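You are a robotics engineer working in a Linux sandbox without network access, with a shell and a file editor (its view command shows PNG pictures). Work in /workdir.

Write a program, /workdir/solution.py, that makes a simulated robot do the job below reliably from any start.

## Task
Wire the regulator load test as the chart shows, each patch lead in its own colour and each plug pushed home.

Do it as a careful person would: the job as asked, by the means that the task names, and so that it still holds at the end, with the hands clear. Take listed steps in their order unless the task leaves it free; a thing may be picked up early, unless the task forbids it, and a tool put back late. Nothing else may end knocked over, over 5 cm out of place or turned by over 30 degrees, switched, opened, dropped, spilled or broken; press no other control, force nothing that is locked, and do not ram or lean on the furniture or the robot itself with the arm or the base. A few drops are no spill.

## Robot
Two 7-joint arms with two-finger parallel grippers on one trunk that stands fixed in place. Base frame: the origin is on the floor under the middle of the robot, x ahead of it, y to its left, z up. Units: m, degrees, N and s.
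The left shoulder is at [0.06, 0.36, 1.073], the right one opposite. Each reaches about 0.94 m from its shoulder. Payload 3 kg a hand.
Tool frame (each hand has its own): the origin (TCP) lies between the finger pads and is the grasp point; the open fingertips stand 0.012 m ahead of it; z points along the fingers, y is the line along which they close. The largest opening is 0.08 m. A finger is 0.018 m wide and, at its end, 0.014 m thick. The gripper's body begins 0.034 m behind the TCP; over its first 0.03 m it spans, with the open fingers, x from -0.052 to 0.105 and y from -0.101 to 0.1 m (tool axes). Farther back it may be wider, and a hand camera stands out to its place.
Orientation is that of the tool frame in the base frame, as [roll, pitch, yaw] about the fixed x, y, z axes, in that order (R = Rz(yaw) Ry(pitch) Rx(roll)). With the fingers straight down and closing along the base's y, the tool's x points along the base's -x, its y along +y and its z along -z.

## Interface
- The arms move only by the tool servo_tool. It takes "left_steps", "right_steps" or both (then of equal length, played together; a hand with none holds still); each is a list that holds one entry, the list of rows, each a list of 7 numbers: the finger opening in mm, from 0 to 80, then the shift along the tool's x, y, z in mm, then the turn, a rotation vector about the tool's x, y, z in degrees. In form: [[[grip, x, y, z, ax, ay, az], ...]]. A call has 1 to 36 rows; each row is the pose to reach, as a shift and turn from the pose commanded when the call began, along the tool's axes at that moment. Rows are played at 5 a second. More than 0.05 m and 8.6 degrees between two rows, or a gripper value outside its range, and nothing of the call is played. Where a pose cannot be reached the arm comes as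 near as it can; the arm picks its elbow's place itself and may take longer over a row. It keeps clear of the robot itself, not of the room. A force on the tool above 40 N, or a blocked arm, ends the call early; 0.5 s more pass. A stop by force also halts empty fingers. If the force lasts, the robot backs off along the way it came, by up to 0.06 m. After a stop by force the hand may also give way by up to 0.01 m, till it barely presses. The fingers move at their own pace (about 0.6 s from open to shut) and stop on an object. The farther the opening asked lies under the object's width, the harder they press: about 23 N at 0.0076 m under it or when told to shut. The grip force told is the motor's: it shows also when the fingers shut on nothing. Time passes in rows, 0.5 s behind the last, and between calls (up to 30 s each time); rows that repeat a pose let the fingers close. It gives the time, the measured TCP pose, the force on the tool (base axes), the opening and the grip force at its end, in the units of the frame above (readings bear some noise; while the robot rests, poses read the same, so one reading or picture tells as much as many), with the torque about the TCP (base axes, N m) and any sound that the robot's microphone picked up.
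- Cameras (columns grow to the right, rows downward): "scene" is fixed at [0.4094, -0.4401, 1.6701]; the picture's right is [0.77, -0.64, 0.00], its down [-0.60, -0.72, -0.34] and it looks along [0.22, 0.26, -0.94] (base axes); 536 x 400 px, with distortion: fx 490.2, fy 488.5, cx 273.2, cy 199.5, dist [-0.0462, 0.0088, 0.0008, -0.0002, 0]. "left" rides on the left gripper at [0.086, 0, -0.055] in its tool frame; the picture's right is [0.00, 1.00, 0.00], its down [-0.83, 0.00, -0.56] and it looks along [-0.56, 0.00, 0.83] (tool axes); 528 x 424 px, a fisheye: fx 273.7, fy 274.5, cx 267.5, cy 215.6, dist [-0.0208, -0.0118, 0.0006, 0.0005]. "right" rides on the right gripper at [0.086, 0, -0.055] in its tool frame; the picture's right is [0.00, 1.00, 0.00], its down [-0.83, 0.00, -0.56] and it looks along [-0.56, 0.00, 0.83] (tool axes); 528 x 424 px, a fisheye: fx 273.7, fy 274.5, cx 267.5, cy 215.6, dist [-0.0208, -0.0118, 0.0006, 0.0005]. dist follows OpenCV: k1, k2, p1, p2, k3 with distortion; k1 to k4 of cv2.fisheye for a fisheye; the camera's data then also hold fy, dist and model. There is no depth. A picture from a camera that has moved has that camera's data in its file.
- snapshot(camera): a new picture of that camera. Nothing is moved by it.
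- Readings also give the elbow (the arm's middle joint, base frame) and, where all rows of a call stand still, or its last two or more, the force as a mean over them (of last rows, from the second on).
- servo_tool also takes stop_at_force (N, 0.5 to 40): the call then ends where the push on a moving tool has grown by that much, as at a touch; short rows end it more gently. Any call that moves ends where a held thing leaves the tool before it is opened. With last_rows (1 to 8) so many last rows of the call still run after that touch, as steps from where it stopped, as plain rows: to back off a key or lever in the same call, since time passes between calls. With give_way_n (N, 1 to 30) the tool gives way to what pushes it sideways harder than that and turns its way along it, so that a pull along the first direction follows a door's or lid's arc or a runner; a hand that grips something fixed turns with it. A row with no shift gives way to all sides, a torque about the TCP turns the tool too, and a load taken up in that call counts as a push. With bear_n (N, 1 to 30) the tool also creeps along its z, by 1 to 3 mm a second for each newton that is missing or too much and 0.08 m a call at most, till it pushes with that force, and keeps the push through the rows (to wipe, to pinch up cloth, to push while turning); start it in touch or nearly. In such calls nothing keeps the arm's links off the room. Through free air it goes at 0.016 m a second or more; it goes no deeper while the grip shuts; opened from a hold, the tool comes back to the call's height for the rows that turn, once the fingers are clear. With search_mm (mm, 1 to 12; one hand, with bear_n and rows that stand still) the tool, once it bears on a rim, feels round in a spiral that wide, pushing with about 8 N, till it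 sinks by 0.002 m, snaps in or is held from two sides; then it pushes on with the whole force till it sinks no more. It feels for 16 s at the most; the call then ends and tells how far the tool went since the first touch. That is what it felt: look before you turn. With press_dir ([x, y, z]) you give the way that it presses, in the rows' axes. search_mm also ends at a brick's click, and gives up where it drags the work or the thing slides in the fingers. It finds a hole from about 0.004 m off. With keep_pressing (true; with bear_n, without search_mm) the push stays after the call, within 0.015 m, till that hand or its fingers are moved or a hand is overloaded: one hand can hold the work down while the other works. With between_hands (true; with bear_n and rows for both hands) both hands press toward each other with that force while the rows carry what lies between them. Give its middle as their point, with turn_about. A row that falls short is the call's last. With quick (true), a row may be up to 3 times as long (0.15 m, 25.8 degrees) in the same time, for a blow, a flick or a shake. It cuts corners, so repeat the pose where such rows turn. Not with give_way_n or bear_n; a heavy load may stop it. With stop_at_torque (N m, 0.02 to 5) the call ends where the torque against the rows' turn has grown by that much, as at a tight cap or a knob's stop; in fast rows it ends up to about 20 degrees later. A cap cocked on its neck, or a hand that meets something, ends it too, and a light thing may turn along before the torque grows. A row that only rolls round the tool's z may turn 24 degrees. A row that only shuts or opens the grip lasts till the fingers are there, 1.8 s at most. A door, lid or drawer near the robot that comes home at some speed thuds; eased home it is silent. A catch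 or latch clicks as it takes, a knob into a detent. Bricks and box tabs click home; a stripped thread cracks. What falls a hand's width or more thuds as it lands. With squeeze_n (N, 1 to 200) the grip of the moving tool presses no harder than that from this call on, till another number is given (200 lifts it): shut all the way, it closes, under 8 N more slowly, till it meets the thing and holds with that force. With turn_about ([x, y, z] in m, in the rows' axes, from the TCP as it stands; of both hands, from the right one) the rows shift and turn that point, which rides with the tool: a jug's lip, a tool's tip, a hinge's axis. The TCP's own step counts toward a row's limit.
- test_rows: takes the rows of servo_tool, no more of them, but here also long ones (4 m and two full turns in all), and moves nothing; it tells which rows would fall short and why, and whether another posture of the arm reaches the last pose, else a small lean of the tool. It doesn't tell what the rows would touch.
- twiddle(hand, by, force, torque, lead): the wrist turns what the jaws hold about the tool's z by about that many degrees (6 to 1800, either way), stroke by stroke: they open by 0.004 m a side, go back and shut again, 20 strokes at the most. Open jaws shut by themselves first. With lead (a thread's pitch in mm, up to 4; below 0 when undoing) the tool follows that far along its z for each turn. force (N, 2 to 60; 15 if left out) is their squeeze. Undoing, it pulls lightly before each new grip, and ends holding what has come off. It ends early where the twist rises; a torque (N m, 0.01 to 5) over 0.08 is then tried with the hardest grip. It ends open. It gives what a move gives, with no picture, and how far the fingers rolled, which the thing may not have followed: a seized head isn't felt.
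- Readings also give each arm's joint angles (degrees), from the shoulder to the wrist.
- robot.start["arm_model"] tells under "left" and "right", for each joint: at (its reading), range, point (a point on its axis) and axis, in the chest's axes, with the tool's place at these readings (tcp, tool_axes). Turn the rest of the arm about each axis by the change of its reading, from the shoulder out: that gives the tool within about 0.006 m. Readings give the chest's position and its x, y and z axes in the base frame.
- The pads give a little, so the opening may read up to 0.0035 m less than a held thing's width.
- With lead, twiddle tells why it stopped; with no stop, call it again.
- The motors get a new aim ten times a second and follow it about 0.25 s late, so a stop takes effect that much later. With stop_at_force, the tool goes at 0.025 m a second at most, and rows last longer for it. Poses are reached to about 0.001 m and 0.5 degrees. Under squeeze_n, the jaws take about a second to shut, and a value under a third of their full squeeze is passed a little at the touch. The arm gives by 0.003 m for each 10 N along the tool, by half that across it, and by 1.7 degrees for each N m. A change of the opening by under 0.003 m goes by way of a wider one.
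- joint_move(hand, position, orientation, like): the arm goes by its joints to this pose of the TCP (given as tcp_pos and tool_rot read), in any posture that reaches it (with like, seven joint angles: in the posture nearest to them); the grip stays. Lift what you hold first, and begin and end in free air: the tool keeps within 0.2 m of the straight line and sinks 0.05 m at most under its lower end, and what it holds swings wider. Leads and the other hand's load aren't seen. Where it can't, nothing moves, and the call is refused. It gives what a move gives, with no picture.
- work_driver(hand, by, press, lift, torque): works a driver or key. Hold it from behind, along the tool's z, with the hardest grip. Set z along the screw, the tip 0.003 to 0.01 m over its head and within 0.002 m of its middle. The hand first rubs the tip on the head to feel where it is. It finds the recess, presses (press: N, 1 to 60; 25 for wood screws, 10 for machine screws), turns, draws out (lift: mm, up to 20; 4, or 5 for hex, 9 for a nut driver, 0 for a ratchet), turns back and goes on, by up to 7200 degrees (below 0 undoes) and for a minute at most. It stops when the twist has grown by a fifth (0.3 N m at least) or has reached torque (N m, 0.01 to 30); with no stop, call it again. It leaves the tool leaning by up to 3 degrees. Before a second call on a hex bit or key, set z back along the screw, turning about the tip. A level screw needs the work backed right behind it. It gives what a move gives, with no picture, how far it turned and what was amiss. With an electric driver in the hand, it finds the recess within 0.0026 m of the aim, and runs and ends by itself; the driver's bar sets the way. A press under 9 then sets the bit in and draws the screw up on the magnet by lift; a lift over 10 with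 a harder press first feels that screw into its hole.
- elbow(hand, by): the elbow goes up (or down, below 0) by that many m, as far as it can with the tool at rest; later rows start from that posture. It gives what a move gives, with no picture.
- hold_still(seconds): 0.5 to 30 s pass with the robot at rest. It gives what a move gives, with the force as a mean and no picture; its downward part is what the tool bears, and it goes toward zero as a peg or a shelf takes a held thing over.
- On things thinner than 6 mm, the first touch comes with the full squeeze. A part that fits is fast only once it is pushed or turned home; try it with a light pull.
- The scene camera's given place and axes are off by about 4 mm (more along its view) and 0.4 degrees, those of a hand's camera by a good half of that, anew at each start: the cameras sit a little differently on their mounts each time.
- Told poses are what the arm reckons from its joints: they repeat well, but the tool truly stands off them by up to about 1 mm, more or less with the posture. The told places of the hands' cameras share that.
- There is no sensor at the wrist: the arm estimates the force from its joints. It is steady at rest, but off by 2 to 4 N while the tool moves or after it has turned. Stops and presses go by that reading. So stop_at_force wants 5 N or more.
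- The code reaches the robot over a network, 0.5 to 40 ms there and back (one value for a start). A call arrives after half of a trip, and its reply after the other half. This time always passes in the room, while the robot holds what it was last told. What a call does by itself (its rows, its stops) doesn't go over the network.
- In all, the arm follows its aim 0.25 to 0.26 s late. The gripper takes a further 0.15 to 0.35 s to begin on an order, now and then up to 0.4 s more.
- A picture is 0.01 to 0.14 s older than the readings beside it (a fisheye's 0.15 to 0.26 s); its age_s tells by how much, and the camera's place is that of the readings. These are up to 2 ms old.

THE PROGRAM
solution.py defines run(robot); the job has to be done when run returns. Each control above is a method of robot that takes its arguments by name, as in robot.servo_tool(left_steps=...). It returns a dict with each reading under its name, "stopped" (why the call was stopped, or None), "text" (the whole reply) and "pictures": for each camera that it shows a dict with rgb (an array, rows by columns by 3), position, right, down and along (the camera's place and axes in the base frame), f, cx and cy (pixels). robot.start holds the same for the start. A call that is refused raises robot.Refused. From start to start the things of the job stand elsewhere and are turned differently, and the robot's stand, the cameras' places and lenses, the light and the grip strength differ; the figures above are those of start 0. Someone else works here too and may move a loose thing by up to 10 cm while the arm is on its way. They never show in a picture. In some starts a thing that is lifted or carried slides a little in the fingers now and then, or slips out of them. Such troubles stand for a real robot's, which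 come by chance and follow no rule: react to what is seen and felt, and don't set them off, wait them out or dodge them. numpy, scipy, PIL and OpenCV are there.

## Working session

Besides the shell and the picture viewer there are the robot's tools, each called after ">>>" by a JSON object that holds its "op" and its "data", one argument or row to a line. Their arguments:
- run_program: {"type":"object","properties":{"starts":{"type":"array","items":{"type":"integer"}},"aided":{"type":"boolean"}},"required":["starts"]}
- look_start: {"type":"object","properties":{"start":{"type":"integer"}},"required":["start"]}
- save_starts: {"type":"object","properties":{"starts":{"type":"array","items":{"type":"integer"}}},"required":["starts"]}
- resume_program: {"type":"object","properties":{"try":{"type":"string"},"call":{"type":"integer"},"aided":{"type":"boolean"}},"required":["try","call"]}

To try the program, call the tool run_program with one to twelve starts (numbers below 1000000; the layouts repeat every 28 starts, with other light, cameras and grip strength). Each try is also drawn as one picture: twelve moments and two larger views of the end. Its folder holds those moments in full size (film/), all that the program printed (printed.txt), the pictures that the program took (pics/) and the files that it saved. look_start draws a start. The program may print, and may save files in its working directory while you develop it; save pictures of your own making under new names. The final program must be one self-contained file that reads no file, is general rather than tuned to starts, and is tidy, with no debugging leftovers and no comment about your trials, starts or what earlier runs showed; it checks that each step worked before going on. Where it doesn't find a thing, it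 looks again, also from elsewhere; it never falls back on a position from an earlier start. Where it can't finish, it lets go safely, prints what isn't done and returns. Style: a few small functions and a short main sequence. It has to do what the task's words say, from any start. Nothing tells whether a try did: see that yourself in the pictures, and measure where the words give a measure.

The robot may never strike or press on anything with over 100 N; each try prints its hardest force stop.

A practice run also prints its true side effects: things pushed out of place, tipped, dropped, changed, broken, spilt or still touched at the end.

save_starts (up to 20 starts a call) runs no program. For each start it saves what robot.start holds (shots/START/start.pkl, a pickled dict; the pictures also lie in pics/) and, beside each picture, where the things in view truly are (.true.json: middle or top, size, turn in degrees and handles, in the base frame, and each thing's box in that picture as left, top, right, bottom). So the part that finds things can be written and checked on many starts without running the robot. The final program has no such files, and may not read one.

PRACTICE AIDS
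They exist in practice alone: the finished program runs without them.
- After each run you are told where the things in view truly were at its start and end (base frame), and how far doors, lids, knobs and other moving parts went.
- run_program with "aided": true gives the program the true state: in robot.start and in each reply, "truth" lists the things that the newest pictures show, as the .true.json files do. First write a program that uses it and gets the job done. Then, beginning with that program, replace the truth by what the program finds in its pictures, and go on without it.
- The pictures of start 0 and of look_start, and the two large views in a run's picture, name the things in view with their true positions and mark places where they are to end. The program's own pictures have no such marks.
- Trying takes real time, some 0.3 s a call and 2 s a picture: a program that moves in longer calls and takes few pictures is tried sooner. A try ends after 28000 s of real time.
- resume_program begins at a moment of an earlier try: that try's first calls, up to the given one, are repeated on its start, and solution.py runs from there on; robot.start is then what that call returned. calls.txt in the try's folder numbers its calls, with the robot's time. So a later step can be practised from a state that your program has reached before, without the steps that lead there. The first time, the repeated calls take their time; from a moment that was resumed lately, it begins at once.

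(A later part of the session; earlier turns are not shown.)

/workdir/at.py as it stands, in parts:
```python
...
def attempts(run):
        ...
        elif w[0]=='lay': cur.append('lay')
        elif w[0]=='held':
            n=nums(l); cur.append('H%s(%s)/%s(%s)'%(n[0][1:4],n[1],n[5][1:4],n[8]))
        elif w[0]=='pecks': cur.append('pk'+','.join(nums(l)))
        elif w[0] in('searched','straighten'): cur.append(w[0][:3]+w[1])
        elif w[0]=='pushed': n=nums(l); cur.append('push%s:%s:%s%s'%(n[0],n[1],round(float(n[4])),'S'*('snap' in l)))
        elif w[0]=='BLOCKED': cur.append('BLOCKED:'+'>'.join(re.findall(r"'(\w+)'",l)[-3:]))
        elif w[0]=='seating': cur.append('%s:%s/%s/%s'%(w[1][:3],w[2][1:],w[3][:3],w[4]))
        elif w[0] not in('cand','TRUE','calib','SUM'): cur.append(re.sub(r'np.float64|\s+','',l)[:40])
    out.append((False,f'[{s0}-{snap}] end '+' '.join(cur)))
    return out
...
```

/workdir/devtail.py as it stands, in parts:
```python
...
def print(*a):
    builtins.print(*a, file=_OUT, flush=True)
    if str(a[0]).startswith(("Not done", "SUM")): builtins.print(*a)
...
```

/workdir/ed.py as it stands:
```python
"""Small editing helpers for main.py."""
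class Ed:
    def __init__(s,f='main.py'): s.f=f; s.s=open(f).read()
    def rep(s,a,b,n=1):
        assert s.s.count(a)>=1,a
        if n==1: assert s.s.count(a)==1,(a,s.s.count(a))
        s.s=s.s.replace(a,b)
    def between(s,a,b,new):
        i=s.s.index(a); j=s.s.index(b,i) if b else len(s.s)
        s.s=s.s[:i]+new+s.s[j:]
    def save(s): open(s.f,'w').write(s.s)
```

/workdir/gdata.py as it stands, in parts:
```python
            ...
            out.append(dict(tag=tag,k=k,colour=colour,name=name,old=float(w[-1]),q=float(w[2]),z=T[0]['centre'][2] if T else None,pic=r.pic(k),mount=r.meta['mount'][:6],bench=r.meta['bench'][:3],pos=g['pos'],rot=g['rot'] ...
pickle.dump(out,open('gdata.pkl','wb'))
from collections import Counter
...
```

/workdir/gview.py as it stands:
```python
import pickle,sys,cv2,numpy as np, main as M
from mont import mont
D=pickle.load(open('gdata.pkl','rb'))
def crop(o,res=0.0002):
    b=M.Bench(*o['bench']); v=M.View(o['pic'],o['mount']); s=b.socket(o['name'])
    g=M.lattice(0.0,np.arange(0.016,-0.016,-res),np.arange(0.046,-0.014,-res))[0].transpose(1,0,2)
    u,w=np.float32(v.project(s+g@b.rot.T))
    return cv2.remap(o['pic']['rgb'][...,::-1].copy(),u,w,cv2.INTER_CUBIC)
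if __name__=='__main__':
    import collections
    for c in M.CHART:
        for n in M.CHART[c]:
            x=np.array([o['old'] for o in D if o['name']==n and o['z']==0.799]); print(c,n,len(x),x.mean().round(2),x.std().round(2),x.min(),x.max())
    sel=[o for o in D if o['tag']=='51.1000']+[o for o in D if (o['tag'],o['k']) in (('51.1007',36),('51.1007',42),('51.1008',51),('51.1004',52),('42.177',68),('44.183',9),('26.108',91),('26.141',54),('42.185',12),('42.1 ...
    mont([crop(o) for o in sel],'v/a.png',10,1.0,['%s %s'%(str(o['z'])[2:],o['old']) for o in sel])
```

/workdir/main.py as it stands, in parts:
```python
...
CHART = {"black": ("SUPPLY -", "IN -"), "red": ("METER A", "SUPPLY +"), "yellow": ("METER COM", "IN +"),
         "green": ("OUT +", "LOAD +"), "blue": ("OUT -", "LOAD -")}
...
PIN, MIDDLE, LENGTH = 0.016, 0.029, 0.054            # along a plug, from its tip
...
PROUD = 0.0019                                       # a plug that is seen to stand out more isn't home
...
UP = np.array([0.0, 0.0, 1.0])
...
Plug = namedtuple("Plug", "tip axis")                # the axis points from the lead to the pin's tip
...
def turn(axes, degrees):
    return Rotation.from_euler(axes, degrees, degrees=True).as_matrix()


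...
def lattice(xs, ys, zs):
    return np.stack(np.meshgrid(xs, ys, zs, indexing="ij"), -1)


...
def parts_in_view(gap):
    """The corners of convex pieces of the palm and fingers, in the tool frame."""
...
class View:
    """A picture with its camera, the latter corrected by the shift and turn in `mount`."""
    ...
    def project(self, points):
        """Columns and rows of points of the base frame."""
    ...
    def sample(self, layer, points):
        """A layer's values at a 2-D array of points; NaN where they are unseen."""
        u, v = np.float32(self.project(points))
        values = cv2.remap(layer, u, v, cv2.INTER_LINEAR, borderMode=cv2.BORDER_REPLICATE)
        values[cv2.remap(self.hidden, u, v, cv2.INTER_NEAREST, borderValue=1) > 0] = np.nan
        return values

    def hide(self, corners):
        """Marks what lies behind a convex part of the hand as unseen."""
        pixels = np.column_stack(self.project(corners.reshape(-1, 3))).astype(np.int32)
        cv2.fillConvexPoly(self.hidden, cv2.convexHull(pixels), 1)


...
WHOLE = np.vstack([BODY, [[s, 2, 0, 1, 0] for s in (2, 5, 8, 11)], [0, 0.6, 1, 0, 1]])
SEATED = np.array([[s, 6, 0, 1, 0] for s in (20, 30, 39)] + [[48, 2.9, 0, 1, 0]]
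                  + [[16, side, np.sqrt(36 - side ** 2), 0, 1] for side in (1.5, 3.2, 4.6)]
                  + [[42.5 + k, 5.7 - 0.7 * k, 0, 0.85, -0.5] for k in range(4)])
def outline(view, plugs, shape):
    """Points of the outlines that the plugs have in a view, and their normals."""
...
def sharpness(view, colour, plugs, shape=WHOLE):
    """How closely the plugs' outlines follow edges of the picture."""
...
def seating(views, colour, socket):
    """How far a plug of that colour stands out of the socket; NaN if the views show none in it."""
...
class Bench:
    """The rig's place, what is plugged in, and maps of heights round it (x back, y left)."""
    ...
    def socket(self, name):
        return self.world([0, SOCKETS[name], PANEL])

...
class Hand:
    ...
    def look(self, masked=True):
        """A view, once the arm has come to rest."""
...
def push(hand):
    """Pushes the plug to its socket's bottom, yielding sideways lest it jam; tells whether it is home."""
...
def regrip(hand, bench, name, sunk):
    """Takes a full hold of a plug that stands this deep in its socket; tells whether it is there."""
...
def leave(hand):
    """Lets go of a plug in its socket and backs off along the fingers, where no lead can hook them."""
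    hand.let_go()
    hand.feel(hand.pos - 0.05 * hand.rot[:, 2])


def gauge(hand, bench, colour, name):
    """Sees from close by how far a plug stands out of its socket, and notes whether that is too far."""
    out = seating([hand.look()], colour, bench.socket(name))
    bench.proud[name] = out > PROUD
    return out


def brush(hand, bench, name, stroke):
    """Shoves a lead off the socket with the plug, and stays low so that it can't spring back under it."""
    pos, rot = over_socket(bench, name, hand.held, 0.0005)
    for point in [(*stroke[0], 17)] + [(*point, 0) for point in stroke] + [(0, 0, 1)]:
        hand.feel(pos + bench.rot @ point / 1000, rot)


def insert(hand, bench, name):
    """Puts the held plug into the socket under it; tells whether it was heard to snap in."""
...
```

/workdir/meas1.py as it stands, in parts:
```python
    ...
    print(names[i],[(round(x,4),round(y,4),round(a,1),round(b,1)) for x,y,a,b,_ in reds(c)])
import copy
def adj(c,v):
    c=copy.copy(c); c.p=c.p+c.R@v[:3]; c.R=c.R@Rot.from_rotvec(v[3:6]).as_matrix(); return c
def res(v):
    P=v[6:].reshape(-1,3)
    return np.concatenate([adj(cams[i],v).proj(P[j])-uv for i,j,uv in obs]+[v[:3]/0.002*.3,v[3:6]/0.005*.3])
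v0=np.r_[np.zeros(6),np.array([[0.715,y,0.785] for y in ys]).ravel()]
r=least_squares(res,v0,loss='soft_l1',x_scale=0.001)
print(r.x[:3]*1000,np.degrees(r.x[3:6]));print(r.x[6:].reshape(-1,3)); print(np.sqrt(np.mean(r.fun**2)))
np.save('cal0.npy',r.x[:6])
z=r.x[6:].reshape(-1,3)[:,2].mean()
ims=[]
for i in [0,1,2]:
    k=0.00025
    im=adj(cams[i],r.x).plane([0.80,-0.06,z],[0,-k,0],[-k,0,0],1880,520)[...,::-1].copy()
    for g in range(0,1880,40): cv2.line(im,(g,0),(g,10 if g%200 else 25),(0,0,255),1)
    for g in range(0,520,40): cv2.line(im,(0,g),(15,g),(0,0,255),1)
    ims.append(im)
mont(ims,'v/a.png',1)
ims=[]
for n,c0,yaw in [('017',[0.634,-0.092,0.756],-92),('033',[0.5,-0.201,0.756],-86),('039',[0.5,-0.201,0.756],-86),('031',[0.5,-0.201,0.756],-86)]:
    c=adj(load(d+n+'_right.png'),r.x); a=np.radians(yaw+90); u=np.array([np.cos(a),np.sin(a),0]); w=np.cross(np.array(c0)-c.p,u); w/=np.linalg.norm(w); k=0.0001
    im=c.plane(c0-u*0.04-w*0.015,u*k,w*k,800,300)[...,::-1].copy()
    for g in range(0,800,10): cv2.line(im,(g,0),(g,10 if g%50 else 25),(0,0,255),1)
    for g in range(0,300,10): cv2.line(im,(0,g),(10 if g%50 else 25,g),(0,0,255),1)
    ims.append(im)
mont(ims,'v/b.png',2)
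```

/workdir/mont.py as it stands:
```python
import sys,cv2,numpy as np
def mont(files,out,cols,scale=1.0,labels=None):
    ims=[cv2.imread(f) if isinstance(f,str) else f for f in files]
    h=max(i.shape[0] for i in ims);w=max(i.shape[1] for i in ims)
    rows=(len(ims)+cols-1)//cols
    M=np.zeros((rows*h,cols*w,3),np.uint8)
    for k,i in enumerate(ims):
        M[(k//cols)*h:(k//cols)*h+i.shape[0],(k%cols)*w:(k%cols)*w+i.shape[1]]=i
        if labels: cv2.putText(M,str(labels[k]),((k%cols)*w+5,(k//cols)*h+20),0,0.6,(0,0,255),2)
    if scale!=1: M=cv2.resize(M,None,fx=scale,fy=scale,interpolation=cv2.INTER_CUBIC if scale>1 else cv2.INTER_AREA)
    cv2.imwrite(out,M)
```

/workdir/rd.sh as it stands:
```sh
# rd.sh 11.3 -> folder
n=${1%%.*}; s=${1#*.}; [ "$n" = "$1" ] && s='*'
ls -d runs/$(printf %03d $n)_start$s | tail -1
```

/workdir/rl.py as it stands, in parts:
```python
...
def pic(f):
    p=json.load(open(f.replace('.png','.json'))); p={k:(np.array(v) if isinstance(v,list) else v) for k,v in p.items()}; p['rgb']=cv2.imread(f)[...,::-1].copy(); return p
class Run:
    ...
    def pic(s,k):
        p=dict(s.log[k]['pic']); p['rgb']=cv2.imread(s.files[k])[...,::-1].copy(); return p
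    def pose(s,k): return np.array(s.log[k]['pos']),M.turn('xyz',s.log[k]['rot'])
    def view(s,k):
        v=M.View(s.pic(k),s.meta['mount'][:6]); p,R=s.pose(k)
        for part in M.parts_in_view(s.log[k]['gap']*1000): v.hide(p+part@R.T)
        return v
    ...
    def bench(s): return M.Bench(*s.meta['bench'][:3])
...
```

View /workdir/v/a.png

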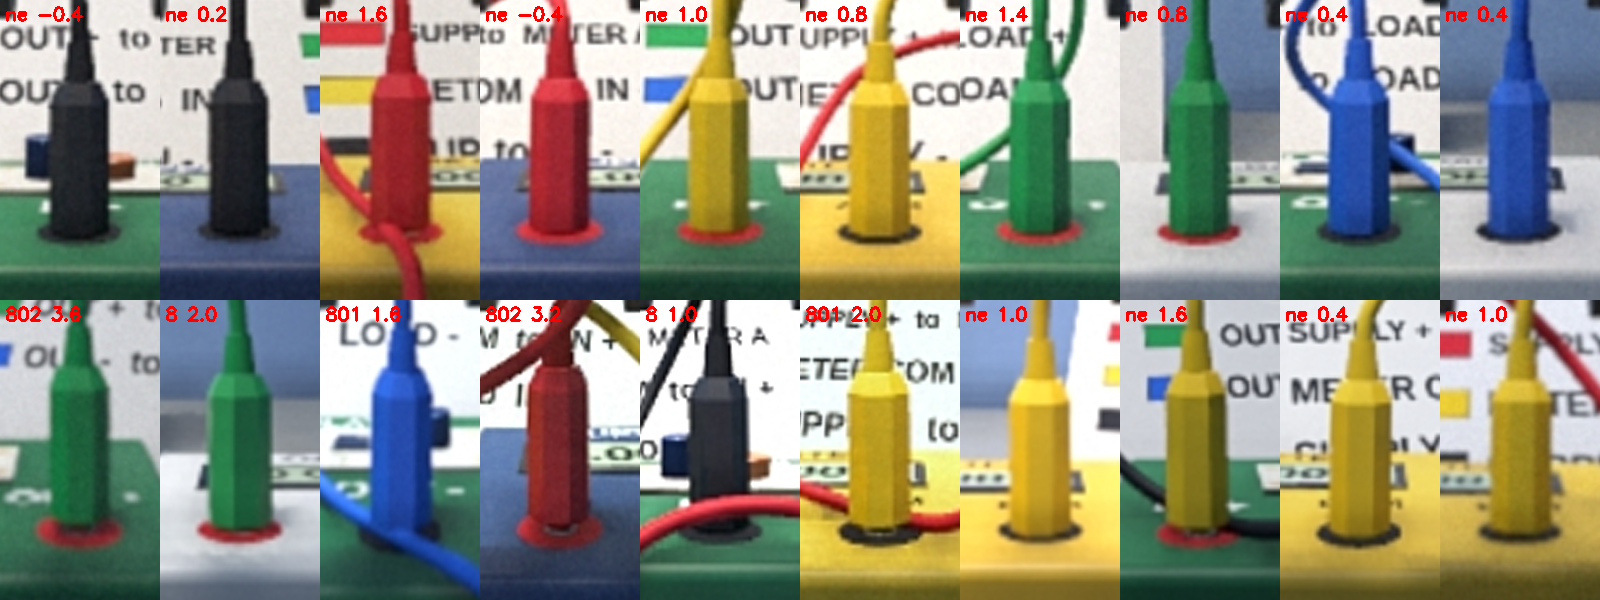

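```bash
cd /workdir && cat > gfar.py <<'E'
import glob,pickle,re,os,numpy as np, main as M
from rl import Run
END={'51.1000':{'METER A':.803,'SUPPLY +':.8},'51.1004':{'IN +':.8},'51.1007':{'IN +':.801},'51.1008':{'IN +':.801}}
out=[]
for d in sorted(glob.glob('runs/*')):
    n=int(d[5:8])
    if n<20 or not os.path.exists(d+'/log.pkl'): continue
    tag='%d.%s'%(n,d.split('start')[1]); r=Run(tag)
    if 'bench' not in r.meta: continue
    b=r.bench()
    ks=[k for k,g in enumerate(r.log) if abs(g['pos'][2]-0.86)<0.004 and g['gap']>0.07 and abs(abs(g['rot'][1])-25)<2 and g['pic']['model']=='fisheye']
    for i in range(0,len(ks)-4,5):
        K=ks[i:i+5]
        if K[-1]-K[0]!=4: continue
        Z={}
        for c in M.CHART:
            for name in M.CHART[c]:
                T=[t for k in K for t in (r.log[k]['truth'] or []) if t['name'].startswith(c) and 'plug' in t['name'] and np.linalg.norm(np.array(t['centre'])[:2]-b.socket(name)[:2])<0.006]
                Z[name]=T[0]['centre'][2] if T else (END.get(tag,{}).get(name,.799) if n==51 else None)
        out.append(dict(tag=tag,ks=K,z=Z,pics=[r.pic(k) for k in K],poses=[(r.log[k]['pos'],r.log[k]['rot'],r.log[k]['gap']) for k in K],mount=r.meta['mount'][:6],bench=r.meta['bench'][:3]))
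pickle.dump(out,open('gfar.pkl','wb'))
print(len(out),[(o['tag'],n,z) for o in out for n,z in o['z'].items() if z!=0.799])
E
python3 gfar.py; python3 - <<'E'
import pickle,cv2,numpy as np,sys
sys.path.insert(0,'/workdir')
from gview import *
ims=[];lab=[]
for c in M.CHART:
    for n in M.CHART[c]:
        A=[]
        for o in D:
            if o['name']==n and o['z']==0.799:
                im=crop(o,0.0001).astype(np.float32)
                g=np.abs(np.diff(np.log(im[220:300]+8),axis=1)).sum(2).mean(0); g=cv2.GaussianBlur(g[None],(0,0),3)[0]
                s=np.array([g[160+d-57]+g[160+d+56] for d in range(-25,26)]); d=s.argmax()-25
                A.append(np.roll(im,-d,1))
        m=np.mean(A,0).astype(np.uint8)[:,60:-60].copy()
        for z in range(-10,45,5): cv2.line(m,(0,460-z*10),(12,460-z*10),(0,0,0),1)
        ims.append(m); lab.append(n)
mont(ims,'v/a.png',10,0.9,lab)
o=D[100]; v=M.View(o['pic'],o['mount']); b=M.Bench(*o['bench']); print(v.pos-b.socket(o['name']))
E
```

```text
89 [('20.10', 'OUT +', 0.802), ('20.10', 'OUT -', None), ('20.10', 'LOAD -', None), ('20.10', 'OUT +', 0.802), ('20.10', 'OUT -', None), ('20.10', 'LOAD -', None), ('20.10', 'OUT +', 0.802), ('20.12', 'OUT -', None), ('20.12', 'LOAD -', None), ('20.12', 'OUT -', 0.8), ('20.12', 'LOAD -', 0.802), ('20.2', 'SUPPLY +', 0.8), ('20.4', 'OUT -', None), ('20.4', 'LOAD -', None), ('20.5', 'SUPPLY +', 0.802), ('20.5', 'OUT +', 0.801), ('20.5', 'SUPPLY +', 0.802), ('20.5', 'OUT +', 0.801), ('20.5', 'SUPPLY +', 0.802), ('20.5', 'OUT +', 0.8), ('20.7', 'METER COM', 0.8), ('20.7', 'OUT -', None), ('20.7', 'LOAD -', None), ('21.10', 'OUT -', None), ('21.10', 'LOAD -', None), ('21.15', 'METER A', 0.8), ('21.15', 'SUPPLY +', 0.8), ('21.15', 'OUT -', 0.801), ('21.15', 'METER A', 0.8), ('21.15', 'SUPPLY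 +', 0.8), ('21.15', 'OUT -', 0.801), ('21.15', 'METER A', 0.8), ('21.15', 'SUPPLY +', 0.8), ('21.15', 'OUT -', 0.801), ('21.16', 'IN +', 0.802), ('22.20', 'OUT +', 0.802), ('22.22', 'LOAD +', 0.8), ('22.23', 'OUT -', 0.803), ('22.23', 'OUT -', 0.802), ('22.25', 'SUPPLY -', 0.8), ('22.25', 'METER COM', 0.802), ('22.25', 'SUPPLY -', 0.8), ('22.25', 'METER COM', 0.802), ('22.26', 'METER A', 0.8), ('22.27', 'IN -', 0.8), ('26.108', 'IN -', 0.802), ('26.143', 'LOAD -', 0.8), ('26.151', 'METER COM', 0.8), ('26.151', 'LOAD -', None), ('42.172', 'IN -', 0.8), ('42.177', 'IN +', 0.8), ('42.177', 'OUT -', 0.802), ('42.178', 'OUT +', 0.8), ('42.183', 'SUPPLY +', 0.802), ('42.185', 'IN -', 0.8), ('42.187', 'METER COM', 0.8), ('51.1000', 'METER A', 0.803), ('51.1000', 'SUPPLY +', 0.8), ('51.1004', 'IN +', 0.8), ('51.1007', 'IN +', 0.801), ('51.1008', 'IN +', 0.801)]
[-0.14085382 -0.00111204  0.0397873 ]
```

View /workdir/v/a.png

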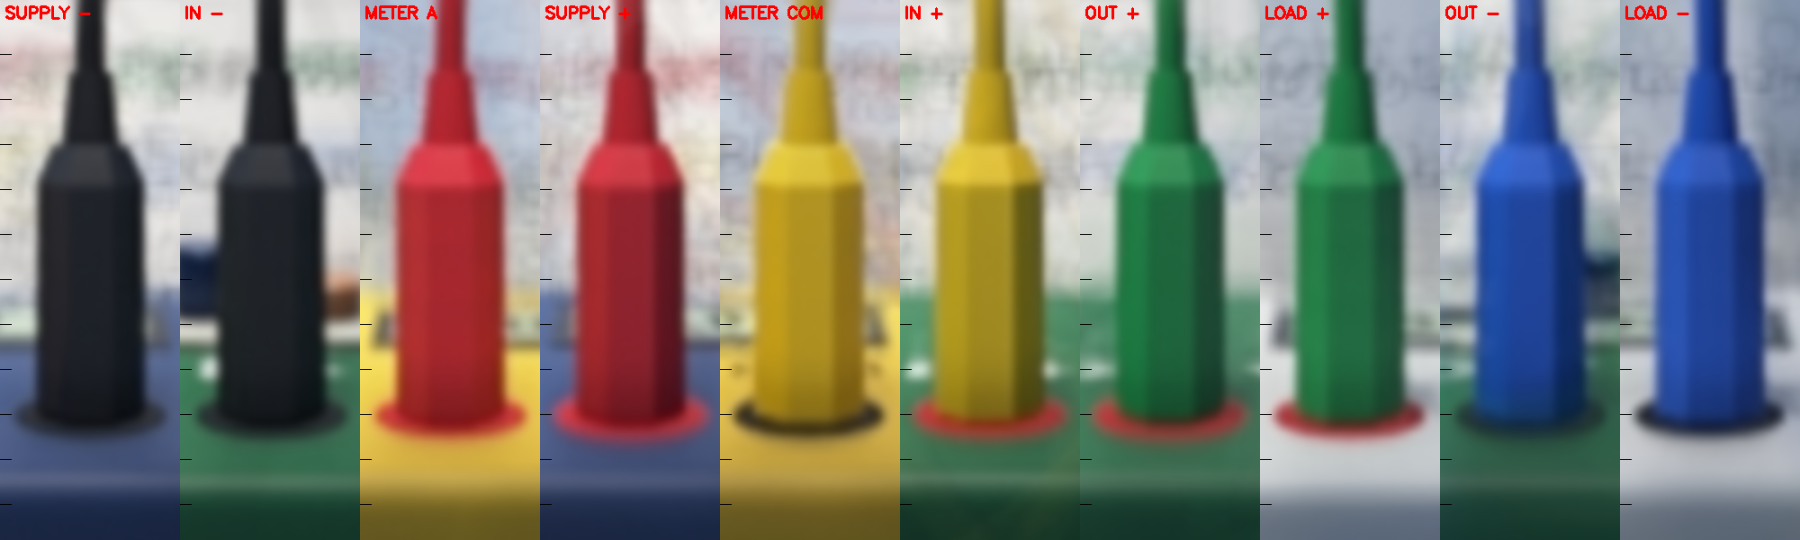

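```bash
cd /workdir && cat > gev.py <<'E'
import pickle,sys,cv2,numpy as np, main as M
from main import *
import os
def mk(pic,mount,pose):
    v=View(pic,mount); p,R=np.array(pose[0]),turn('xyz',pose[1])
    for part in parts_in_view(pose[2]*1000): v.hide(p+part@R.T)
    return v
KNOWN={('51.1000',24):.802,('51.1007',36):.801}
def load():
    C=[];F=[]
    for o in pickle.load(open('gdata.pkl','rb')):
        z=o['z'] or KNOWN.get((o['tag'],o['k']),0.799 if o['tag'].startswith('51') else None)
        if z is None: continue
        v=mk(o['pic'],o['mount'],(o['pos'],o['rot'],o['gap'])); v.colour={o['colour']:v.colour[o['colour']]}
        C.append(('%s:%d'%(o['tag'],o['k']),o['colour'],o['name'],z,[v],Bench(*o['bench']).socket(o['name'])))
    seen=set()
    for o in pickle.load(open('gfar.pkl','rb')):
        if o['tag'] in seen: continue
        seen.add(o['tag'])
        V=[mk(p,o['mount'],q) for p,q in zip(o['pics'],o['poses'])]
        for c in CHART:
            for n in CHART[c]: F.append(('%s:%d'%(o['tag'],o['ks'][0]),c,n,o['z'][n],V,Bench(*o['bench']).socket(n)))
    return C,F
def report(S,fn,label,show=6):
    R=np.array([fn(V,c,s) for _,c,n,z,V,s in S]); out=R[:,0]*1000; q=R[:,1]; Z=np.array([s[3] or np.nan for s in S])
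    h=Z==0.799
    print(label,'|',' '.join('%s %.2f±%.2f'%(c[:3],np.median(out[m]),out[m].std()) for c in CHART for m in [h&np.array([s[1]==c for s in S])]),'| q %.2f..%.2f none %s'%(q[np.isfinite(Z)].min(),np.median(q[h]),np.sort(q[np.isnan(Z)])[-3:].round(2)))
    print('   home top',[(S[i][0],S[i][2],round(float(out[i]),1)) for i in np.argsort(-np.where(h,out,-9))[:show]],'low',np.sort(out[h])[:3].round(1))
    for z in (.8,.801,.802,.803): print('  ',z,np.sort(out[Z==z]).round(1).tolist())
    return out,q
E
cat > g1.py <<'E'
from gev import *
C,F=load()
OUT=np.arange(-0.002,0.012,0.0001)
def grid(socket):
    tips=socket+lattice(0.0,np.arange(-8,9)*0.0003,OUT-PIN).reshape(-1,3)
    return Plug(tips,np.tile(-UP,(len(tips),1)))
TOP=np.array([[s,5.85,0,1,0] for s in (30,36,40)]+[[42+k,5.85-0.47*k,0,0.9,-0.43] for k in (0.7,1.5,2.3,3.1,3.7)]+[[46,3.7,0,0.5,-0.87],[47.2,3.0,0,1,0],[48.5,2.85,0,1,0],[53,2.35,0,1,0],[55.2,1.7,0,1,0]])
def band(view,plugs):
    px=np.linalg.norm(plugs.tip[0]-view.pos)/view.picture['f']
    shape=np.array([[42,s,np.sqrt(5.8**2-s*s),0,1] for s in (0.7,2.1,3.5)]+[[46,s,-0*np.sqrt(9-s*s)+2,0,-1] for s in (0.5,1.5)])
    p,n=outline(view,plugs,shape); L=view.light.mean(2)
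    st=view.sample(L,p-px*n)-view.sample(L,p+px*n)
    return np.nan_to_num(st/(np.abs(st)+0.15)).mean(1)
def make(wa,wb,shape=TOP):
    def fn(V,c,s):
        P=grid(s); V=sorted(V,key=lambda v:np.linalg.norm(v.pos-s))[:2]
        sc=np.mean([(wa*sharpness(v,c,P,shape)+(wb*band(v,P) if wb else 0)).reshape(-1,len(OUT)).max(0) for v in V],0)
        return OUT[sc.argmax()],sc.max()
    return fn
if __name__=='__main__':
  for S,l in ((C,'close'),(F,'far')):
    report(S,make(1,0,SEATED),l+' old',3); report(S,make(1,0),l+' sil',3); report(S,make(1,0.3),l+' sil+.3band',3); report(S,make(1,-0.3),l+' sil-.3band',3)
E
free -g | head -2; time python3 g1.py
```

```text
               total        used        free      shared  buff/cache   available
Mem:               3           0           2           0           1           3bash: 14326 Killed                     python3 g1.py

real	7m6.781s
user	0m41.999s
sys	1m27.818s
```

```bash
cd /workdir && python3 - <<'E'
from ed import Ed
e=Ed('gev.py')
e.between("def load():","def report",'''import copy
def cut(v,c,s):
    u,w=v.project(s+0.022*UP); u,w=int(np.clip(u-50,0,428)),int(np.clip(w-85,0,254))
    o=copy.copy(v); sl=np.s_[w:w+170,u:u+100]
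    o.picture=dict(v.picture,rgb=v.picture['rgb'][sl].copy(),cx=v.picture['cx']-u,cy=v.picture['cy']-w)
    o.light,o.hidden,o.colour=v.light[sl].copy(),v.hidden[sl].copy(),{c:v.colour[c][sl].copy()}
    return o
def load():
    if os.path.exists('gcut.pkl'): return pickle.load(open('gcut.pkl','rb'))
    C=[];F=[]
    for o in pickle.load(open('gdata.pkl','rb')):
        z=o['z'] or KNOWN.get((o['tag'],o['k']),0.799 if o['tag'].startswith('51') else None)
        if z is None: continue
        v=mk(o['pic'],o['mount'],(o['pos'],o['rot'],o['gap'])); s=Bench(*o['bench']).socket(o['name'])
        C.append(('%s:%d'%(o['tag'],o['k']),o['colour'],o['name'],z,[cut(v,o['colour'],s)],s))
    seen=set()
    for o in pickle.load(open('gfar.pkl','rb')):
        if o['tag'] in seen: continue
        seen.add(o['tag']); b=Bench(*o['bench'])
        V=[mk(p,o['mount'],q) for p,q in zip(o['pics'],o['poses'])]
        for c in CHART:
            for n in CHART[c]:
                s=b.socket(n); F.append(('%s:%d'%(o['tag'],o['ks'][0]),c,n,o['z'][n],[cut(v,c,s) for v in sorted(V,key=lambda v:np.linalg.norm(v.pos-s))[:3]],s))
    pickle.dump((C,F),open('gcut.pkl','wb'))
    return C,F
''')
e.save()
E
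time timeout 550 python3 g1.py
```

```text
close old | bla -0.10±0.38 red -0.50±0.33 yel 0.60±0.51 gre 1.20±0.44 blu 0.20±0.94 | q 0.49..0.68 none []
   home top [('51.1009:66', 'LOAD -', 6.7), ('26.152:62', 'OUT -', 3.6), ('26.152:78', 'OUT -', 2.9)] low [-1. -1. -1.]
   0.8 [-0.5, 0.1, 0.5, 0.8, 0.8, 0.8, 0.8, 0.8, 1.1, 1.1, 1.8, 2.0, 2.2]
   0.801 [1.5, 1.6, 1.9, 2.0, 2.1, 2.2, 2.2, 2.3, 2.6, 3.6]
   0.802 [1.6, 2.5, 2.5, 2.9, 3.0, 3.1, 3.1, 3.2, 3.4, 3.5, 3.7, 4.2, 4.4]
   0.803 []
close sil | bla -0.60±0.37 red -0.30±0.48 yel 0.30±0.49 gre -0.40±0.67 blu -0.10±0.89 | q 0.50..0.71 none []
   home top [('51.1009:66', 'LOAD -', 6.4), ('51.1005:48', 'LOAD +', 3.4), ('26.145:24', 'SUPPLY +', 2.5)] low [-1.7 -1.4 -1.4]
   0.8 [-0.2, -0.1, 0.0, 0.1, 0.3, 0.4, 0.5, 0.5, 0.6, 0.6, 0.6, 0.7, 1.0]
   0.801 [1.8, 1.9, 2.0, 2.0, 2.0, 2.2, 2.3, 2.4, 2.6, 2.6]
   0.802 [1.0, 2.3, 2.3, 2.3, 2.3, 2.5, 2.7, 3.0, 3.1, 3.4, 3.6, 3.7, 3.8]
   0.803 []
close sil+.3band | bla -0.10±0.28 red -0.10±0.30 yel 0.10±0.29 gre -0.10±0.30 blu 0.10±0.76 | q 0.60..0.89 none []
   home top [('51.1009:66', 'LOAD -', 6.2), ('51.1003:42', 'METER COM', 1.2), ('26.152:78', 'OUT -', 1.1)] low [-0.8 -0.8 -0.7]
   0.8 [0.1, 0.2, 0.4, 0.5, 0.5, 0.6, 0.6, 0.6, 0.6, 0.8, 0.9, 1.2, 1.2]
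   0.801 [1.6, 1.7, 1.9, 2.0, 2.0, 2.0, 2.1, 2.3, 2.5, 2.6]
   0.802 [1.2, 2.1, 2.5, 2.7, 2.7, 2.7, 2.8, 2.8, 2.9, 3.4, 3.5, 3.6, 3.7]
   0.803 []
close sil-.3band | bla -1.60±0.47 red -1.40±0.95 yel 1.20±1.40 gre -1.35±0.96 blu -1.20±1.78 | q 0.49..0.66 none []
   home top [('51.1009:66', 'LOAD -', 7.6), ('51.1005:48', 'LOAD +', 5.6), ('26.145:24', 'SUPPLY +', 5.0)] low [-2. -2. -2.]
   0.8 [-1.1, -0.8, -0.7, -0.7, -0.6, -0.6, -0.5, -0.5, -0.2, -0.2, 1.7, 1.8, 4.7]
   0.801 [0.3, 0.8, 0.9, 1.5, 2.9, 3.0, 3.1, 3.2, 3.6, 3.6]
   0.802 [0.0, 1.4, 1.4, 1.5, 1.5, 1.5, 1.8, 2.0, 2.3, 2.3, 3.4, 4.1, 4.6]
   0.803 []
far old | bla -0.20±0.43 red -0.40±0.40 yel -0.30±0.69 gre 1.60±0.72 blu 0.20±0.46 | q 0.50..0.65 none [0.32 0.34 0.35]
   home top [('26.152:73', 'OUT -', 3.9), ('22.18:68', 'METER COM', 3.2), ('26.145:67', 'METER COM', 2.8)] low [-2.  -1.8 -1.7]
   0.8 [-0.6, -0.6, -0.5, -0.4, -0.4, -0.3, 0.0, 0.1, 0.1, 0.3, 0.3, 0.7, 0.8, 1.8, 1.8, 2.3, 2.3]
   0.801 [1.3, 1.5, 1.8, 2.2]
   0.802 [0.4, 2.6, 2.7, 2.7, 2.8, 2.9, 3.4, 3.9]
   0.803 [-0.9, 4.4]
far sil | bla -1.10±0.60 red -0.80±0.69 yel 0.20±0.96 gre -0.90±0.68 blu -0.60±1.03 | q 0.48..0.67 none [0.32 0.32 0.34]
   home top [('22.14:73', 'LOAD -', 7.8), ('21.15:76', 'IN +', 3.5), ('22.18:68', 'METER COM', 3.4)] low [-2. -2. -2.]
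   0.8 [-1.7, -1.1, -0.6, -0.5, -0.5, -0.4, -0.1, -0.1, -0.1, 0.0, 0.4, 0.7, 0.7, 1.2, 1.5, 2.0, 2.2]
   0.801 [0.3, 0.5, 0.6, 1.5]
   0.802 [1.4, 1.5, 1.7, 2.2, 2.3, 2.7, 2.7, 6.4]
   0.803 [2.6, 3.0]
far sil+.3band | bla -0.40±0.72 red -0.30±0.52 yel 0.10±0.69 gre -0.30±0.86 blu -0.30±0.40 | q 0.52..0.83 none [0.34 0.38 0.39]
   home top [('22.18:68', 'LOAD +', 4.9), ('51.1009:69', 'OUT +', 4.7), ('21.16:105', 'SUPPLY -', 4.4)] low [-2. -2. -2.]
   0.8 [-0.7, 0.2, 0.2, 0.3, 0.4, 0.5, 0.5, 0.5, 0.5, 0.6, 0.7, 0.7, 0.7, 1.0, 1.0, 1.1, 1.2]
   0.801 [0.9, 1.0, 1.2, 3.5]
   0.802 [2.1, 2.3, 2.6, 2.7, 2.7, 2.8, 2.8, 3.3]
   0.803 [2.8, 3.5]
far sil-.3band | bla -2.00±1.57 red -2.00±2.25 yel 3.20±2.61 gre -2.00±2.77 blu -2.00±2.42 | q 0.46..0.62 none [0.4  0.4  0.43]
   home top [('22.22:68', 'OUT +', 10.9), ('51.1004:95', 'LOAD +', 8.7), ('26.108:116', 'LOAD +', 8.5)] low [-2. -2. -2.]
   0.8 [-2.0, -2.0, -2.0, -2.0, -2.0, -2.0, -2.0, -2.0, -2.0, -1.8, 2.3, 3.1, 4.0, 4.5, 4.7, 5.2, 5.4]
   0.801 [-2.0, -1.9, -0.4, 8.5]
   0.802 [-1.3, -0.8, -0.4, 0.5, 7.6, 7.9, 8.3, 9.0]
   0.803 [0.3, 0.3]
real	3m20.478s
user	3m13.873s
sys	0m4.448s
```

```bash
cd /workdir && W=500 python3 at.py 51.1009 9-9; W=500 python3 at.py 51.1003 5-5; cat > g2.py <<'E'
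from g1 import *
import pickle
def curves(V,c,s):
    P=grid(s); n=len(OUT)
    return np.array([[sharpness(v,c,P,TOP).reshape(-1,n),band(v,P).reshape(-1,n)] for v in V],np.float16)
pickle.dump([[curves(V,c,s) for _,c,n,z,V,s in S] for S in (C,F)],open('gcur.pkl','wb'))
E
time python3 g2.py; cat > g3.py <<'E'
from g1 import *
K=pickle.load(open('gcur.pkl','rb'))
for S,k,l in ((C,K[0],'close'),(F,K[1],'far')):
    S=[(a,c,n,z,x.astype(float),s) for (a,c,n,z,V,s),x in zip(S,k) if a!='51.1009:66']
    for wb in (0.15,0.3,0.6):
      for nv in ((2,3) if l=='far' else (1,)):
        def fn(x,c,s):
            sc=(x[:nv,0]+wb*x[:nv,1]).max(1).mean(0); return OUT[sc.argmax()],sc.max()
        report(S,fn,'%s %.2f %d'%(l,wb,nv),5)
E
python3 g3.py
```

```text
--- 51.1009
9 + [61-68] blu R(-124,-96,760;-30,14) G0.1/g22/l46/t30 C.77 G-0.6/g22/l45/t30 lay H.51(0.1)/.44(0.7) pk7.4 push15:15.8:21S blu:.64/-/6.8 POP H.55(5.0)/.53(7.3) pk0.4,-0.7 sea10.1 push9:15.3:23S blu:.67/-/0.2
--- 51.1003
5 + [37-44] yel R(-120,-115,758;20,2) G0.1/g22/l48/t40 C.78 G-0.5/g22/l50/t40 lay H.56(-1.0)/.49(-0.6) pk6.6 push9:15.9:21S yel:.59/-/2.0 POP H.58(1.2)/.58(-0.7) pk7.0 push8:15.3:21S yel:.67/-/0.6
close 0.15 1 | bla -0.30±0.28 red -0.20±0.30 yel 0.20±0.33 gre -0.10±0.31 blu 0.00±0.41 | q 0.55..0.80 none []
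   home top [('51.1003:42', 'METER COM', 1.3), ('26.152:60', 'OUT -', 1.2), ('51.1000:40', 'IN +', 1.2), ('26.152:42', 'METER COM', 0.9), ('51.1004:46', 'IN +', 0.9)] low [-0.9 -0.9 -0.8]
   0.8 [0.1, 0.2, 0.3, 0.4, 0.4, 0.6, 0.6, 0.6, 0.6, 0.6, 0.9, 1.0, 1.1]
   0.801 [1.7, 1.8, 1.9, 2.0, 2.0, 2.1, 2.2, 2.4, 2.5, 2.7]
   0.802 [1.2, 2.1, 2.5, 2.6, 2.7, 2.7, 2.8, 2.9, 3.0, 3.4, 3.5, 3.6, 3.7]
   0.803 []
close 0.30 1 | bla -0.20±0.28 red -0.10±0.30 yel 0.10±0.30 gre -0.10±0.29 blu 0.10±0.38 | q 0.60..0.89 none []
   home top [('51.1003:42', 'METER COM', 1.2), ('26.152:78', 'OUT -', 1.1), ('51.1004:46', 'IN +', 0.9), ('26.152:60', 'OUT -', 0.9), ('26.152:42', 'METER COM', 0.8)] low [-0.8 -0.8 -0.7]
   0.8 [0.1, 0.2, 0.4, 0.5, 0.5, 0.6, 0.6, 0.6, 0.6, 0.8, 0.9, 1.2, 1.2]
   0.801 [1.7, 1.7, 1.9, 2.0, 2.0, 2.0, 2.1, 2.3, 2.5, 2.7]
   0.802 [1.2, 2.1, 2.5, 2.7, 2.7, 2.8, 2.8, 2.8, 3.0, 3.4, 3.5, 3.6, 3.7]
   0.803 []
close 0.60 1 | bla -0.10±0.28 red -0.10±0.30 yel 0.10±0.29 gre 0.00±0.29 blu 0.10±0.36 | q 0.60..1.08 none []
   home top [('26.152:78', 'OUT -', 1.2), ('51.1003:42', 'METER COM', 1.0), ('51.1004:46', 'IN +', 0.9), ('26.152:60', 'OUT -', 0.8), ('42.170:63', 'OUT +', 0.8)] low [-0.8 -0.7 -0.7]
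   0.8 [0.0, 0.2, 0.5, 0.6, 0.6, 0.6, 0.6, 0.7, 0.7, 0.9, 0.9, 1.2, 1.3]
   0.801 [1.6, 1.7, 1.8, 1.9, 2.0, 2.0, 2.1, 2.3, 2.5, 2.7]
   0.802 [1.2, 2.1, 2.5, 2.7, 2.7, 2.8, 2.8, 2.9, 2.9, 3.3, 3.4, 3.5, 3.6]
   0.803 []
far 0.15 2 | bla -0.50±0.51 red -0.45±0.51 yel 0.10±0.70 gre -0.50±0.66 blu -0.30±0.93 | q 0.51..0.75 none [0.33 0.35 0.36]
   home top [('22.14:73', 'LOAD -', 8.7), ('51.1009:69', 'OUT +', 4.5), ('26.141:71', 'IN +', 4.3), ('21.15:76', 'IN +', 3.7), ('22.26:79', 'IN +', 2.4)] low [-2. -2. -2.]
   0.8 [-0.8, 0.2, 0.2, 0.3, 0.3, 0.4, 0.4, 0.4, 0.4, 0.5, 0.7, 0.7, 0.8, 1.0, 1.1, 1.3, 1.6]
   0.801 [0.8, 1.0, 1.1, 3.5]
   0.802 [2.1, 2.2, 2.4, 2.5, 2.6, 2.8, 2.8, 3.3]
   0.803 [2.7, 3.3]
far 0.15 3 | bla -0.60±0.53 red -0.30±0.53 yel 0.10±0.70 gre -0.50±0.51 blu -0.20±0.45 | q 0.52..0.68 none [0.28 0.28 0.3 ]
   home top [('26.141:71', 'IN +', 4.3), ('21.15:76', 'IN +', 3.6), ('22.26:79', 'IN +', 2.4), ('42.194:69', 'IN +', 1.7), ('22.20:67', 'SUPPLY +', 1.6)] low [-2. -2. -2.]
   0.8 [-0.8, 0.2, 0.3, 0.3, 0.3, 0.4, 0.5, 0.5, 0.6, 0.6, 0.7, 0.8, 0.8, 1.0, 1.1, 1.4, 1.4]
   0.801 [0.8, 1.0, 1.0, 3.5]
   0.802 [2.1, 2.2, 2.4, 2.5, 2.8, 2.8, 2.8, 3.3]
   0.803 [3.0, 3.4]
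far 0.30 2 | bla -0.40±0.72 red -0.30±0.52 yel 0.10±0.69 gre -0.30±0.86 blu -0.30±0.40 | q 0.52..0.83 none [0.34 0.38 0.39]
   home top [('22.18:68', 'LOAD +', 4.9), ('51.1009:69', 'OUT +', 4.8), ('21.16:105', 'SUPPLY -', 4.4), ('26.141:71', 'IN +', 4.3), ('42.185:67', 'LOAD +', 3.9)] low [-2. -2. -2.]
   0.8 [-0.7, 0.2, 0.2, 0.3, 0.3, 0.4, 0.5, 0.5, 0.5, 0.5, 0.6, 0.7, 0.8, 1.0, 1.0, 1.1, 1.2]
   0.801 [0.9, 1.0, 1.3, 3.5]
   0.802 [2.1, 2.3, 2.6, 2.7, 2.7, 2.8, 2.8, 3.3]
   0.803 [2.8, 3.5]
far 0.30 3 | bla -0.40±0.75 red -0.20±0.53 yel 0.10±0.68 gre -0.30±0.73 blu -0.20±0.40 | q 0.52..0.74 none [0.3  0.31 0.31]
   home top [('51.1009:69', 'OUT +', 4.7), ('21.16:105', 'SUPPLY -', 4.4), ('26.141:71', 'IN +', 4.3), ('42.185:67', 'LOAD +', 4.0), ('21.15:76', 'IN +', 3.7)] low [-2.  -2.  -1.9]
   0.8 [-0.7, 0.2, 0.3, 0.4, 0.5, 0.5, 0.5, 0.5, 0.5, 0.6, 0.6, 0.7, 0.8, 1.0, 1.0, 1.1, 1.2]
   0.801 [0.8, 0.9, 1.1, 3.5]
   0.802 [2.1, 2.3, 2.6, 2.7, 2.7, 2.8, 2.8, 3.3]
   0.803 [3.2, 3.5]
far 0.60 2 | bla -0.30±0.78 red -0.30±0.63 yel 0.00±0.78 gre -0.20±1.07 blu -0.20±0.38 | q 0.56..1.00 none [0.38 0.42 0.47]
   home top [('51.1000:71', 'OUT +', 5.4), ('22.18:68', 'LOAD +', 5.1), ('51.1009:69', 'OUT +', 4.8), ('26.145:67', 'LOAD +', 4.5), ('20.8:79', 'IN +', 4.5)] low [-2. -2. -2.]
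   0.8 [-0.6, 0.2, 0.2, 0.3, 0.5, 0.5, 0.5, 0.5, 0.5, 0.6, 0.6, 0.7, 0.8, 0.9, 1.0, 1.0, 1.1]
   0.801 [1.0, 1.1, 1.3, 3.5]
   0.802 [2.3, 2.4, 2.5, 2.6, 2.7, 2.8, 2.8, 3.0]
   0.803 [2.9, 3.6]
far 0.60 3 | bla -0.30±0.77 red -0.20±0.63 yel 0.00±0.78 gre -0.20±1.07 blu -0.20±0.36 | q 0.61..0.85 none [0.36 0.36 0.37]
   home top [('51.1000:71', 'OUT +', 5.4), ('22.18:68', 'LOAD +', 5.3), ('51.1009:69', 'OUT +', 4.8), ('20.8:79', 'IN +', 4.5), ('26.145:67', 'LOAD +', 4.5)] low [-2.  -2.  -1.6]
   0.8 [-0.6, 0.2, 0.4, 0.5, 0.5, 0.5, 0.5, 0.6, 0.6, 0.6, 0.6, 0.7, 0.8, 1.0, 1.0, 1.0, 1.1]
   0.801 [1.0, 1.1, 1.3, 3.5]
   0.802 [2.3, 2.4, 2.6, 2.6, 2.7, 2.8, 2.8, 3.0]
   0.803 [3.2, 3.6]
real	1m20.730s
user	1m3.790s
sys	0m14.448s
```

```bash
cd /workdir && cat > g3.py <<'E'
from g1 import *
K=pickle.load(open('gcur.pkl','rb'))
for S,k,l in ((C,K[0],'close'),(F,K[1],'far')):
    R={}
    for (a,c,n,z,V,s),x in zip(S,k):
        x=x.astype(float); sc=(x[:2,0]+0.3*x[:2,1]).max(1).mean(0); R.setdefault(a.split(':')[0],[]).append((OUT[sc.argmax()]*1000,z or 0,n))
    res=[];med=[];raw=[]
    for t,r in R.items():
        o=np.array([x[0] for x in r if x[1]==0.799])
        if len(o)>6: m=np.median([x[0] for x in r]); med.append(m); res+=list(o-m); raw+=list(o)
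        if len(o)>6: 
            p=[(x[2],x[1],round(float(x[0]),1),round(float(x[0]-m),1)) for x in r if x[1]==0.801]
            if p: print(t,p)
    res=np.array(res); raw=np.array(raw); print(l,'run sd',np.std(med).round(2),'mean',np.mean(med).round(2),'max',max(med),'resid mad',1.48*np.median(np.abs(res)),[(t,(raw>t).mean().round(3),(res>t).mean().round(3)) for t in (0.55,0.75,0.95,1.15)])
E
python3 g3.py | sed 's/np.float64//g'
```

```text
26.152 [('OUT -', 0.801, 2.7, 2.3)]
42.177 [('OUT -', 0.801, 2.0, 2.0)]
42.183 [('METER COM', 0.801, 2.5, 2.3)]
51.1007 [('IN +', 0.801, 1.7, 1.9)]
close run sd 0.25 mean -0.01 max 0.400000000000001 resid mad 0.22200000000000003 [(0.55, (0.053), (0.018)), (0.75, (0.016), (0.011)), (0.95, (0.008), (0.003)), (1.15, (0.005), (0.003))]
20.5 [('OUT +', 0.801, 1.0, 1.0)]
21.15 [('OUT -', 0.801, 1.3, 1.7)]
51.1007 [('IN +', 0.801, 3.5, 3.6)]
51.1008 [('IN +', 0.801, 0.9, 1.2)]
far run sd 0.29 mean -0.24 max 0.5000000000000013 resid mad 0.29600000000000015 [(0.55, (0.056), (0.092)), (0.75, (0.039), (0.049)), (0.95, (0.028), (0.036)), (1.15, (0.025), (0.027))]
```

```bash
cd /workdir && cp main.py main_v10.py && python3 - <<'E'
from ed import Ed
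e=Ed()
e.rep('''PROUD = 0.0019                                       # a plug that is seen to stand out more isn't home
''','''SNUG, PROUD = 0.0007, 0.0011                         # standing out more, a plug is pushed again, or isn't home
''')
e.between("SEATED = np.array(","def outline(",'''SEATED = np.array([[s, side, 0, 1, 0] for s, side in ((30, 5.85), (36, 5.85), (40, 5.85), (47.2, 3), (48.5, 2.85))]
                  + [[42 + k, 5.85 - 0.47 * k, 0, 0.9, -0.43] for k in (0.7, 1.5, 2.3, 3.1, 3.7)]
                  + [[46, 3.7, 0, 0.5, -0.87], [53, 2.35, 0, 1, 0], [55.2, 1.7, 0, 1, 0]])
CONE = np.array([[42, side, np.sqrt(5.8 ** 2 - side ** 2), 0, 1] for side in (0.7, 2.1, 3.5)]
                + [[46, side, 2, 0, -1] for side in (0.5, 1.5)])


''')
e.between("def sharpness(","    edge = np.linalg.norm(step",'''def contrast(view, layers, plugs, shape):
    """The layers' values just inside the plugs' outlines, less those just outside."""
    pixel = np.linalg.norm(plugs.tip[0] - view.pos) / view.picture["f"]
    points, normals = outline(view, plugs, shape)
    return view.sample(layers, points - pixel * normals) - view.sample(layers, points + pixel * normals)


def sheen(view, plugs):
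    """How much the cones of upright plugs, which catch the light from above, outshine their bodies."""
    step = contrast(view, view.light.mean(2), plugs, CONE)
    return np.nan_to_num(step / (np.abs(step) + 0.15)).mean(1)


def sharpness(view, colour, plugs, shape=WHOLE):
    """How closely the plugs' outlines follow edges of the picture."""
    step = contrast(view, np.dstack([view.light, view.colour[colour]]), plugs, shape)
''')
e.between("    out = np.arange(-0.002, 0.012, 0.0002)","# ---------------------------------------------------------------- the bench",'''    out = np.arange(-0.002, 0.012, 0.0001)
    tips = socket + lattice(0.0, np.arange(-8, 9) * 0.0003, out - PIN).reshape(-1, 3)
    plugs = Plug(tips, np.tile(-UP, (len(tips), 1)))
    scores = [sharpness(view, colour, plugs, SEATED) + 0.3 * sheen(view, plugs)
              for view in sorted(views, key=lambda view: np.linalg.norm(view.pos - socket))[:2]]
    scores = np.reshape(scores, (len(scores), -1, len(out))).max(1).mean(0)
    print("  seating", colour, round(scores.max(), 2), "-", round(out[scores.argmax()] * 1000, 1))  # DEV
    return out[scores.argmax()] if scores.max() > 0.48 else np.nan


''')
e.between("def gauge(","def brush(",'''def gauge(hand, bench, colour, name):
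    """Sees from close by how far a plug stands out of its socket, after another push if it needs one."""
    out = seating([hand.look()], colour, bench.socket(name))
    if out > SNUG and regrip(hand, bench, name, PIN - out):
        hand.heard = ""
        push(hand)
        leave(hand)
        out = seating([hand.look()], colour, bench.socket(name))
    bench.proud[name] = out > PROUD
    return out


''')
e.rep("<= PROUD + 0.0004:","<= SNUG:")
e.save()
E
cat > g4.py <<'E'
import pickle,numpy as np,main as M,builtins
from gev import mk
from rl import Run
Q=[]
M.print=lambda *a: Q.append(a[2])
D=pickle.load(open('gdata.pkl','rb')); E=[];P=[]
NB={'SUPPLY -':'SUPPLY +','IN -':'OUT -','METER A':'METER COM','SUPPLY +':'METER COM','IN +':'OUT -','OUT +':'OUT -','LOAD +':'LOAD -'}
COL={n:c for c in M.CHART for n in M.CHART[c]}
for o in D[::2]:
    if o['name'] in NB and o['tag'][:2] in('26','42','51') and o['tag']!='42.183' and o['k']<65:
        v=mk(o['pic'],o['mount'],(o['pos'],o['rot'],o['gap'])); b=M.Bench(*o['bench']); n=NB[o['name']]
        M.seating([v],COL[n],b.socket(n)); E.append(Q[-1]); M.seating([v],o['colour'],b.socket(o['name'])); P.append(Q[-1])
print(len(E),np.sort(E)[-12:],np.sort(P)[:6])
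E
python3 g4.py
```

```text
115 [0.32 0.32 0.32 0.32 0.32 0.32 0.33 0.33 0.34 0.34 0.44 0.46] [0.77 0.79 0.8  0.82 0.82 0.83]
```

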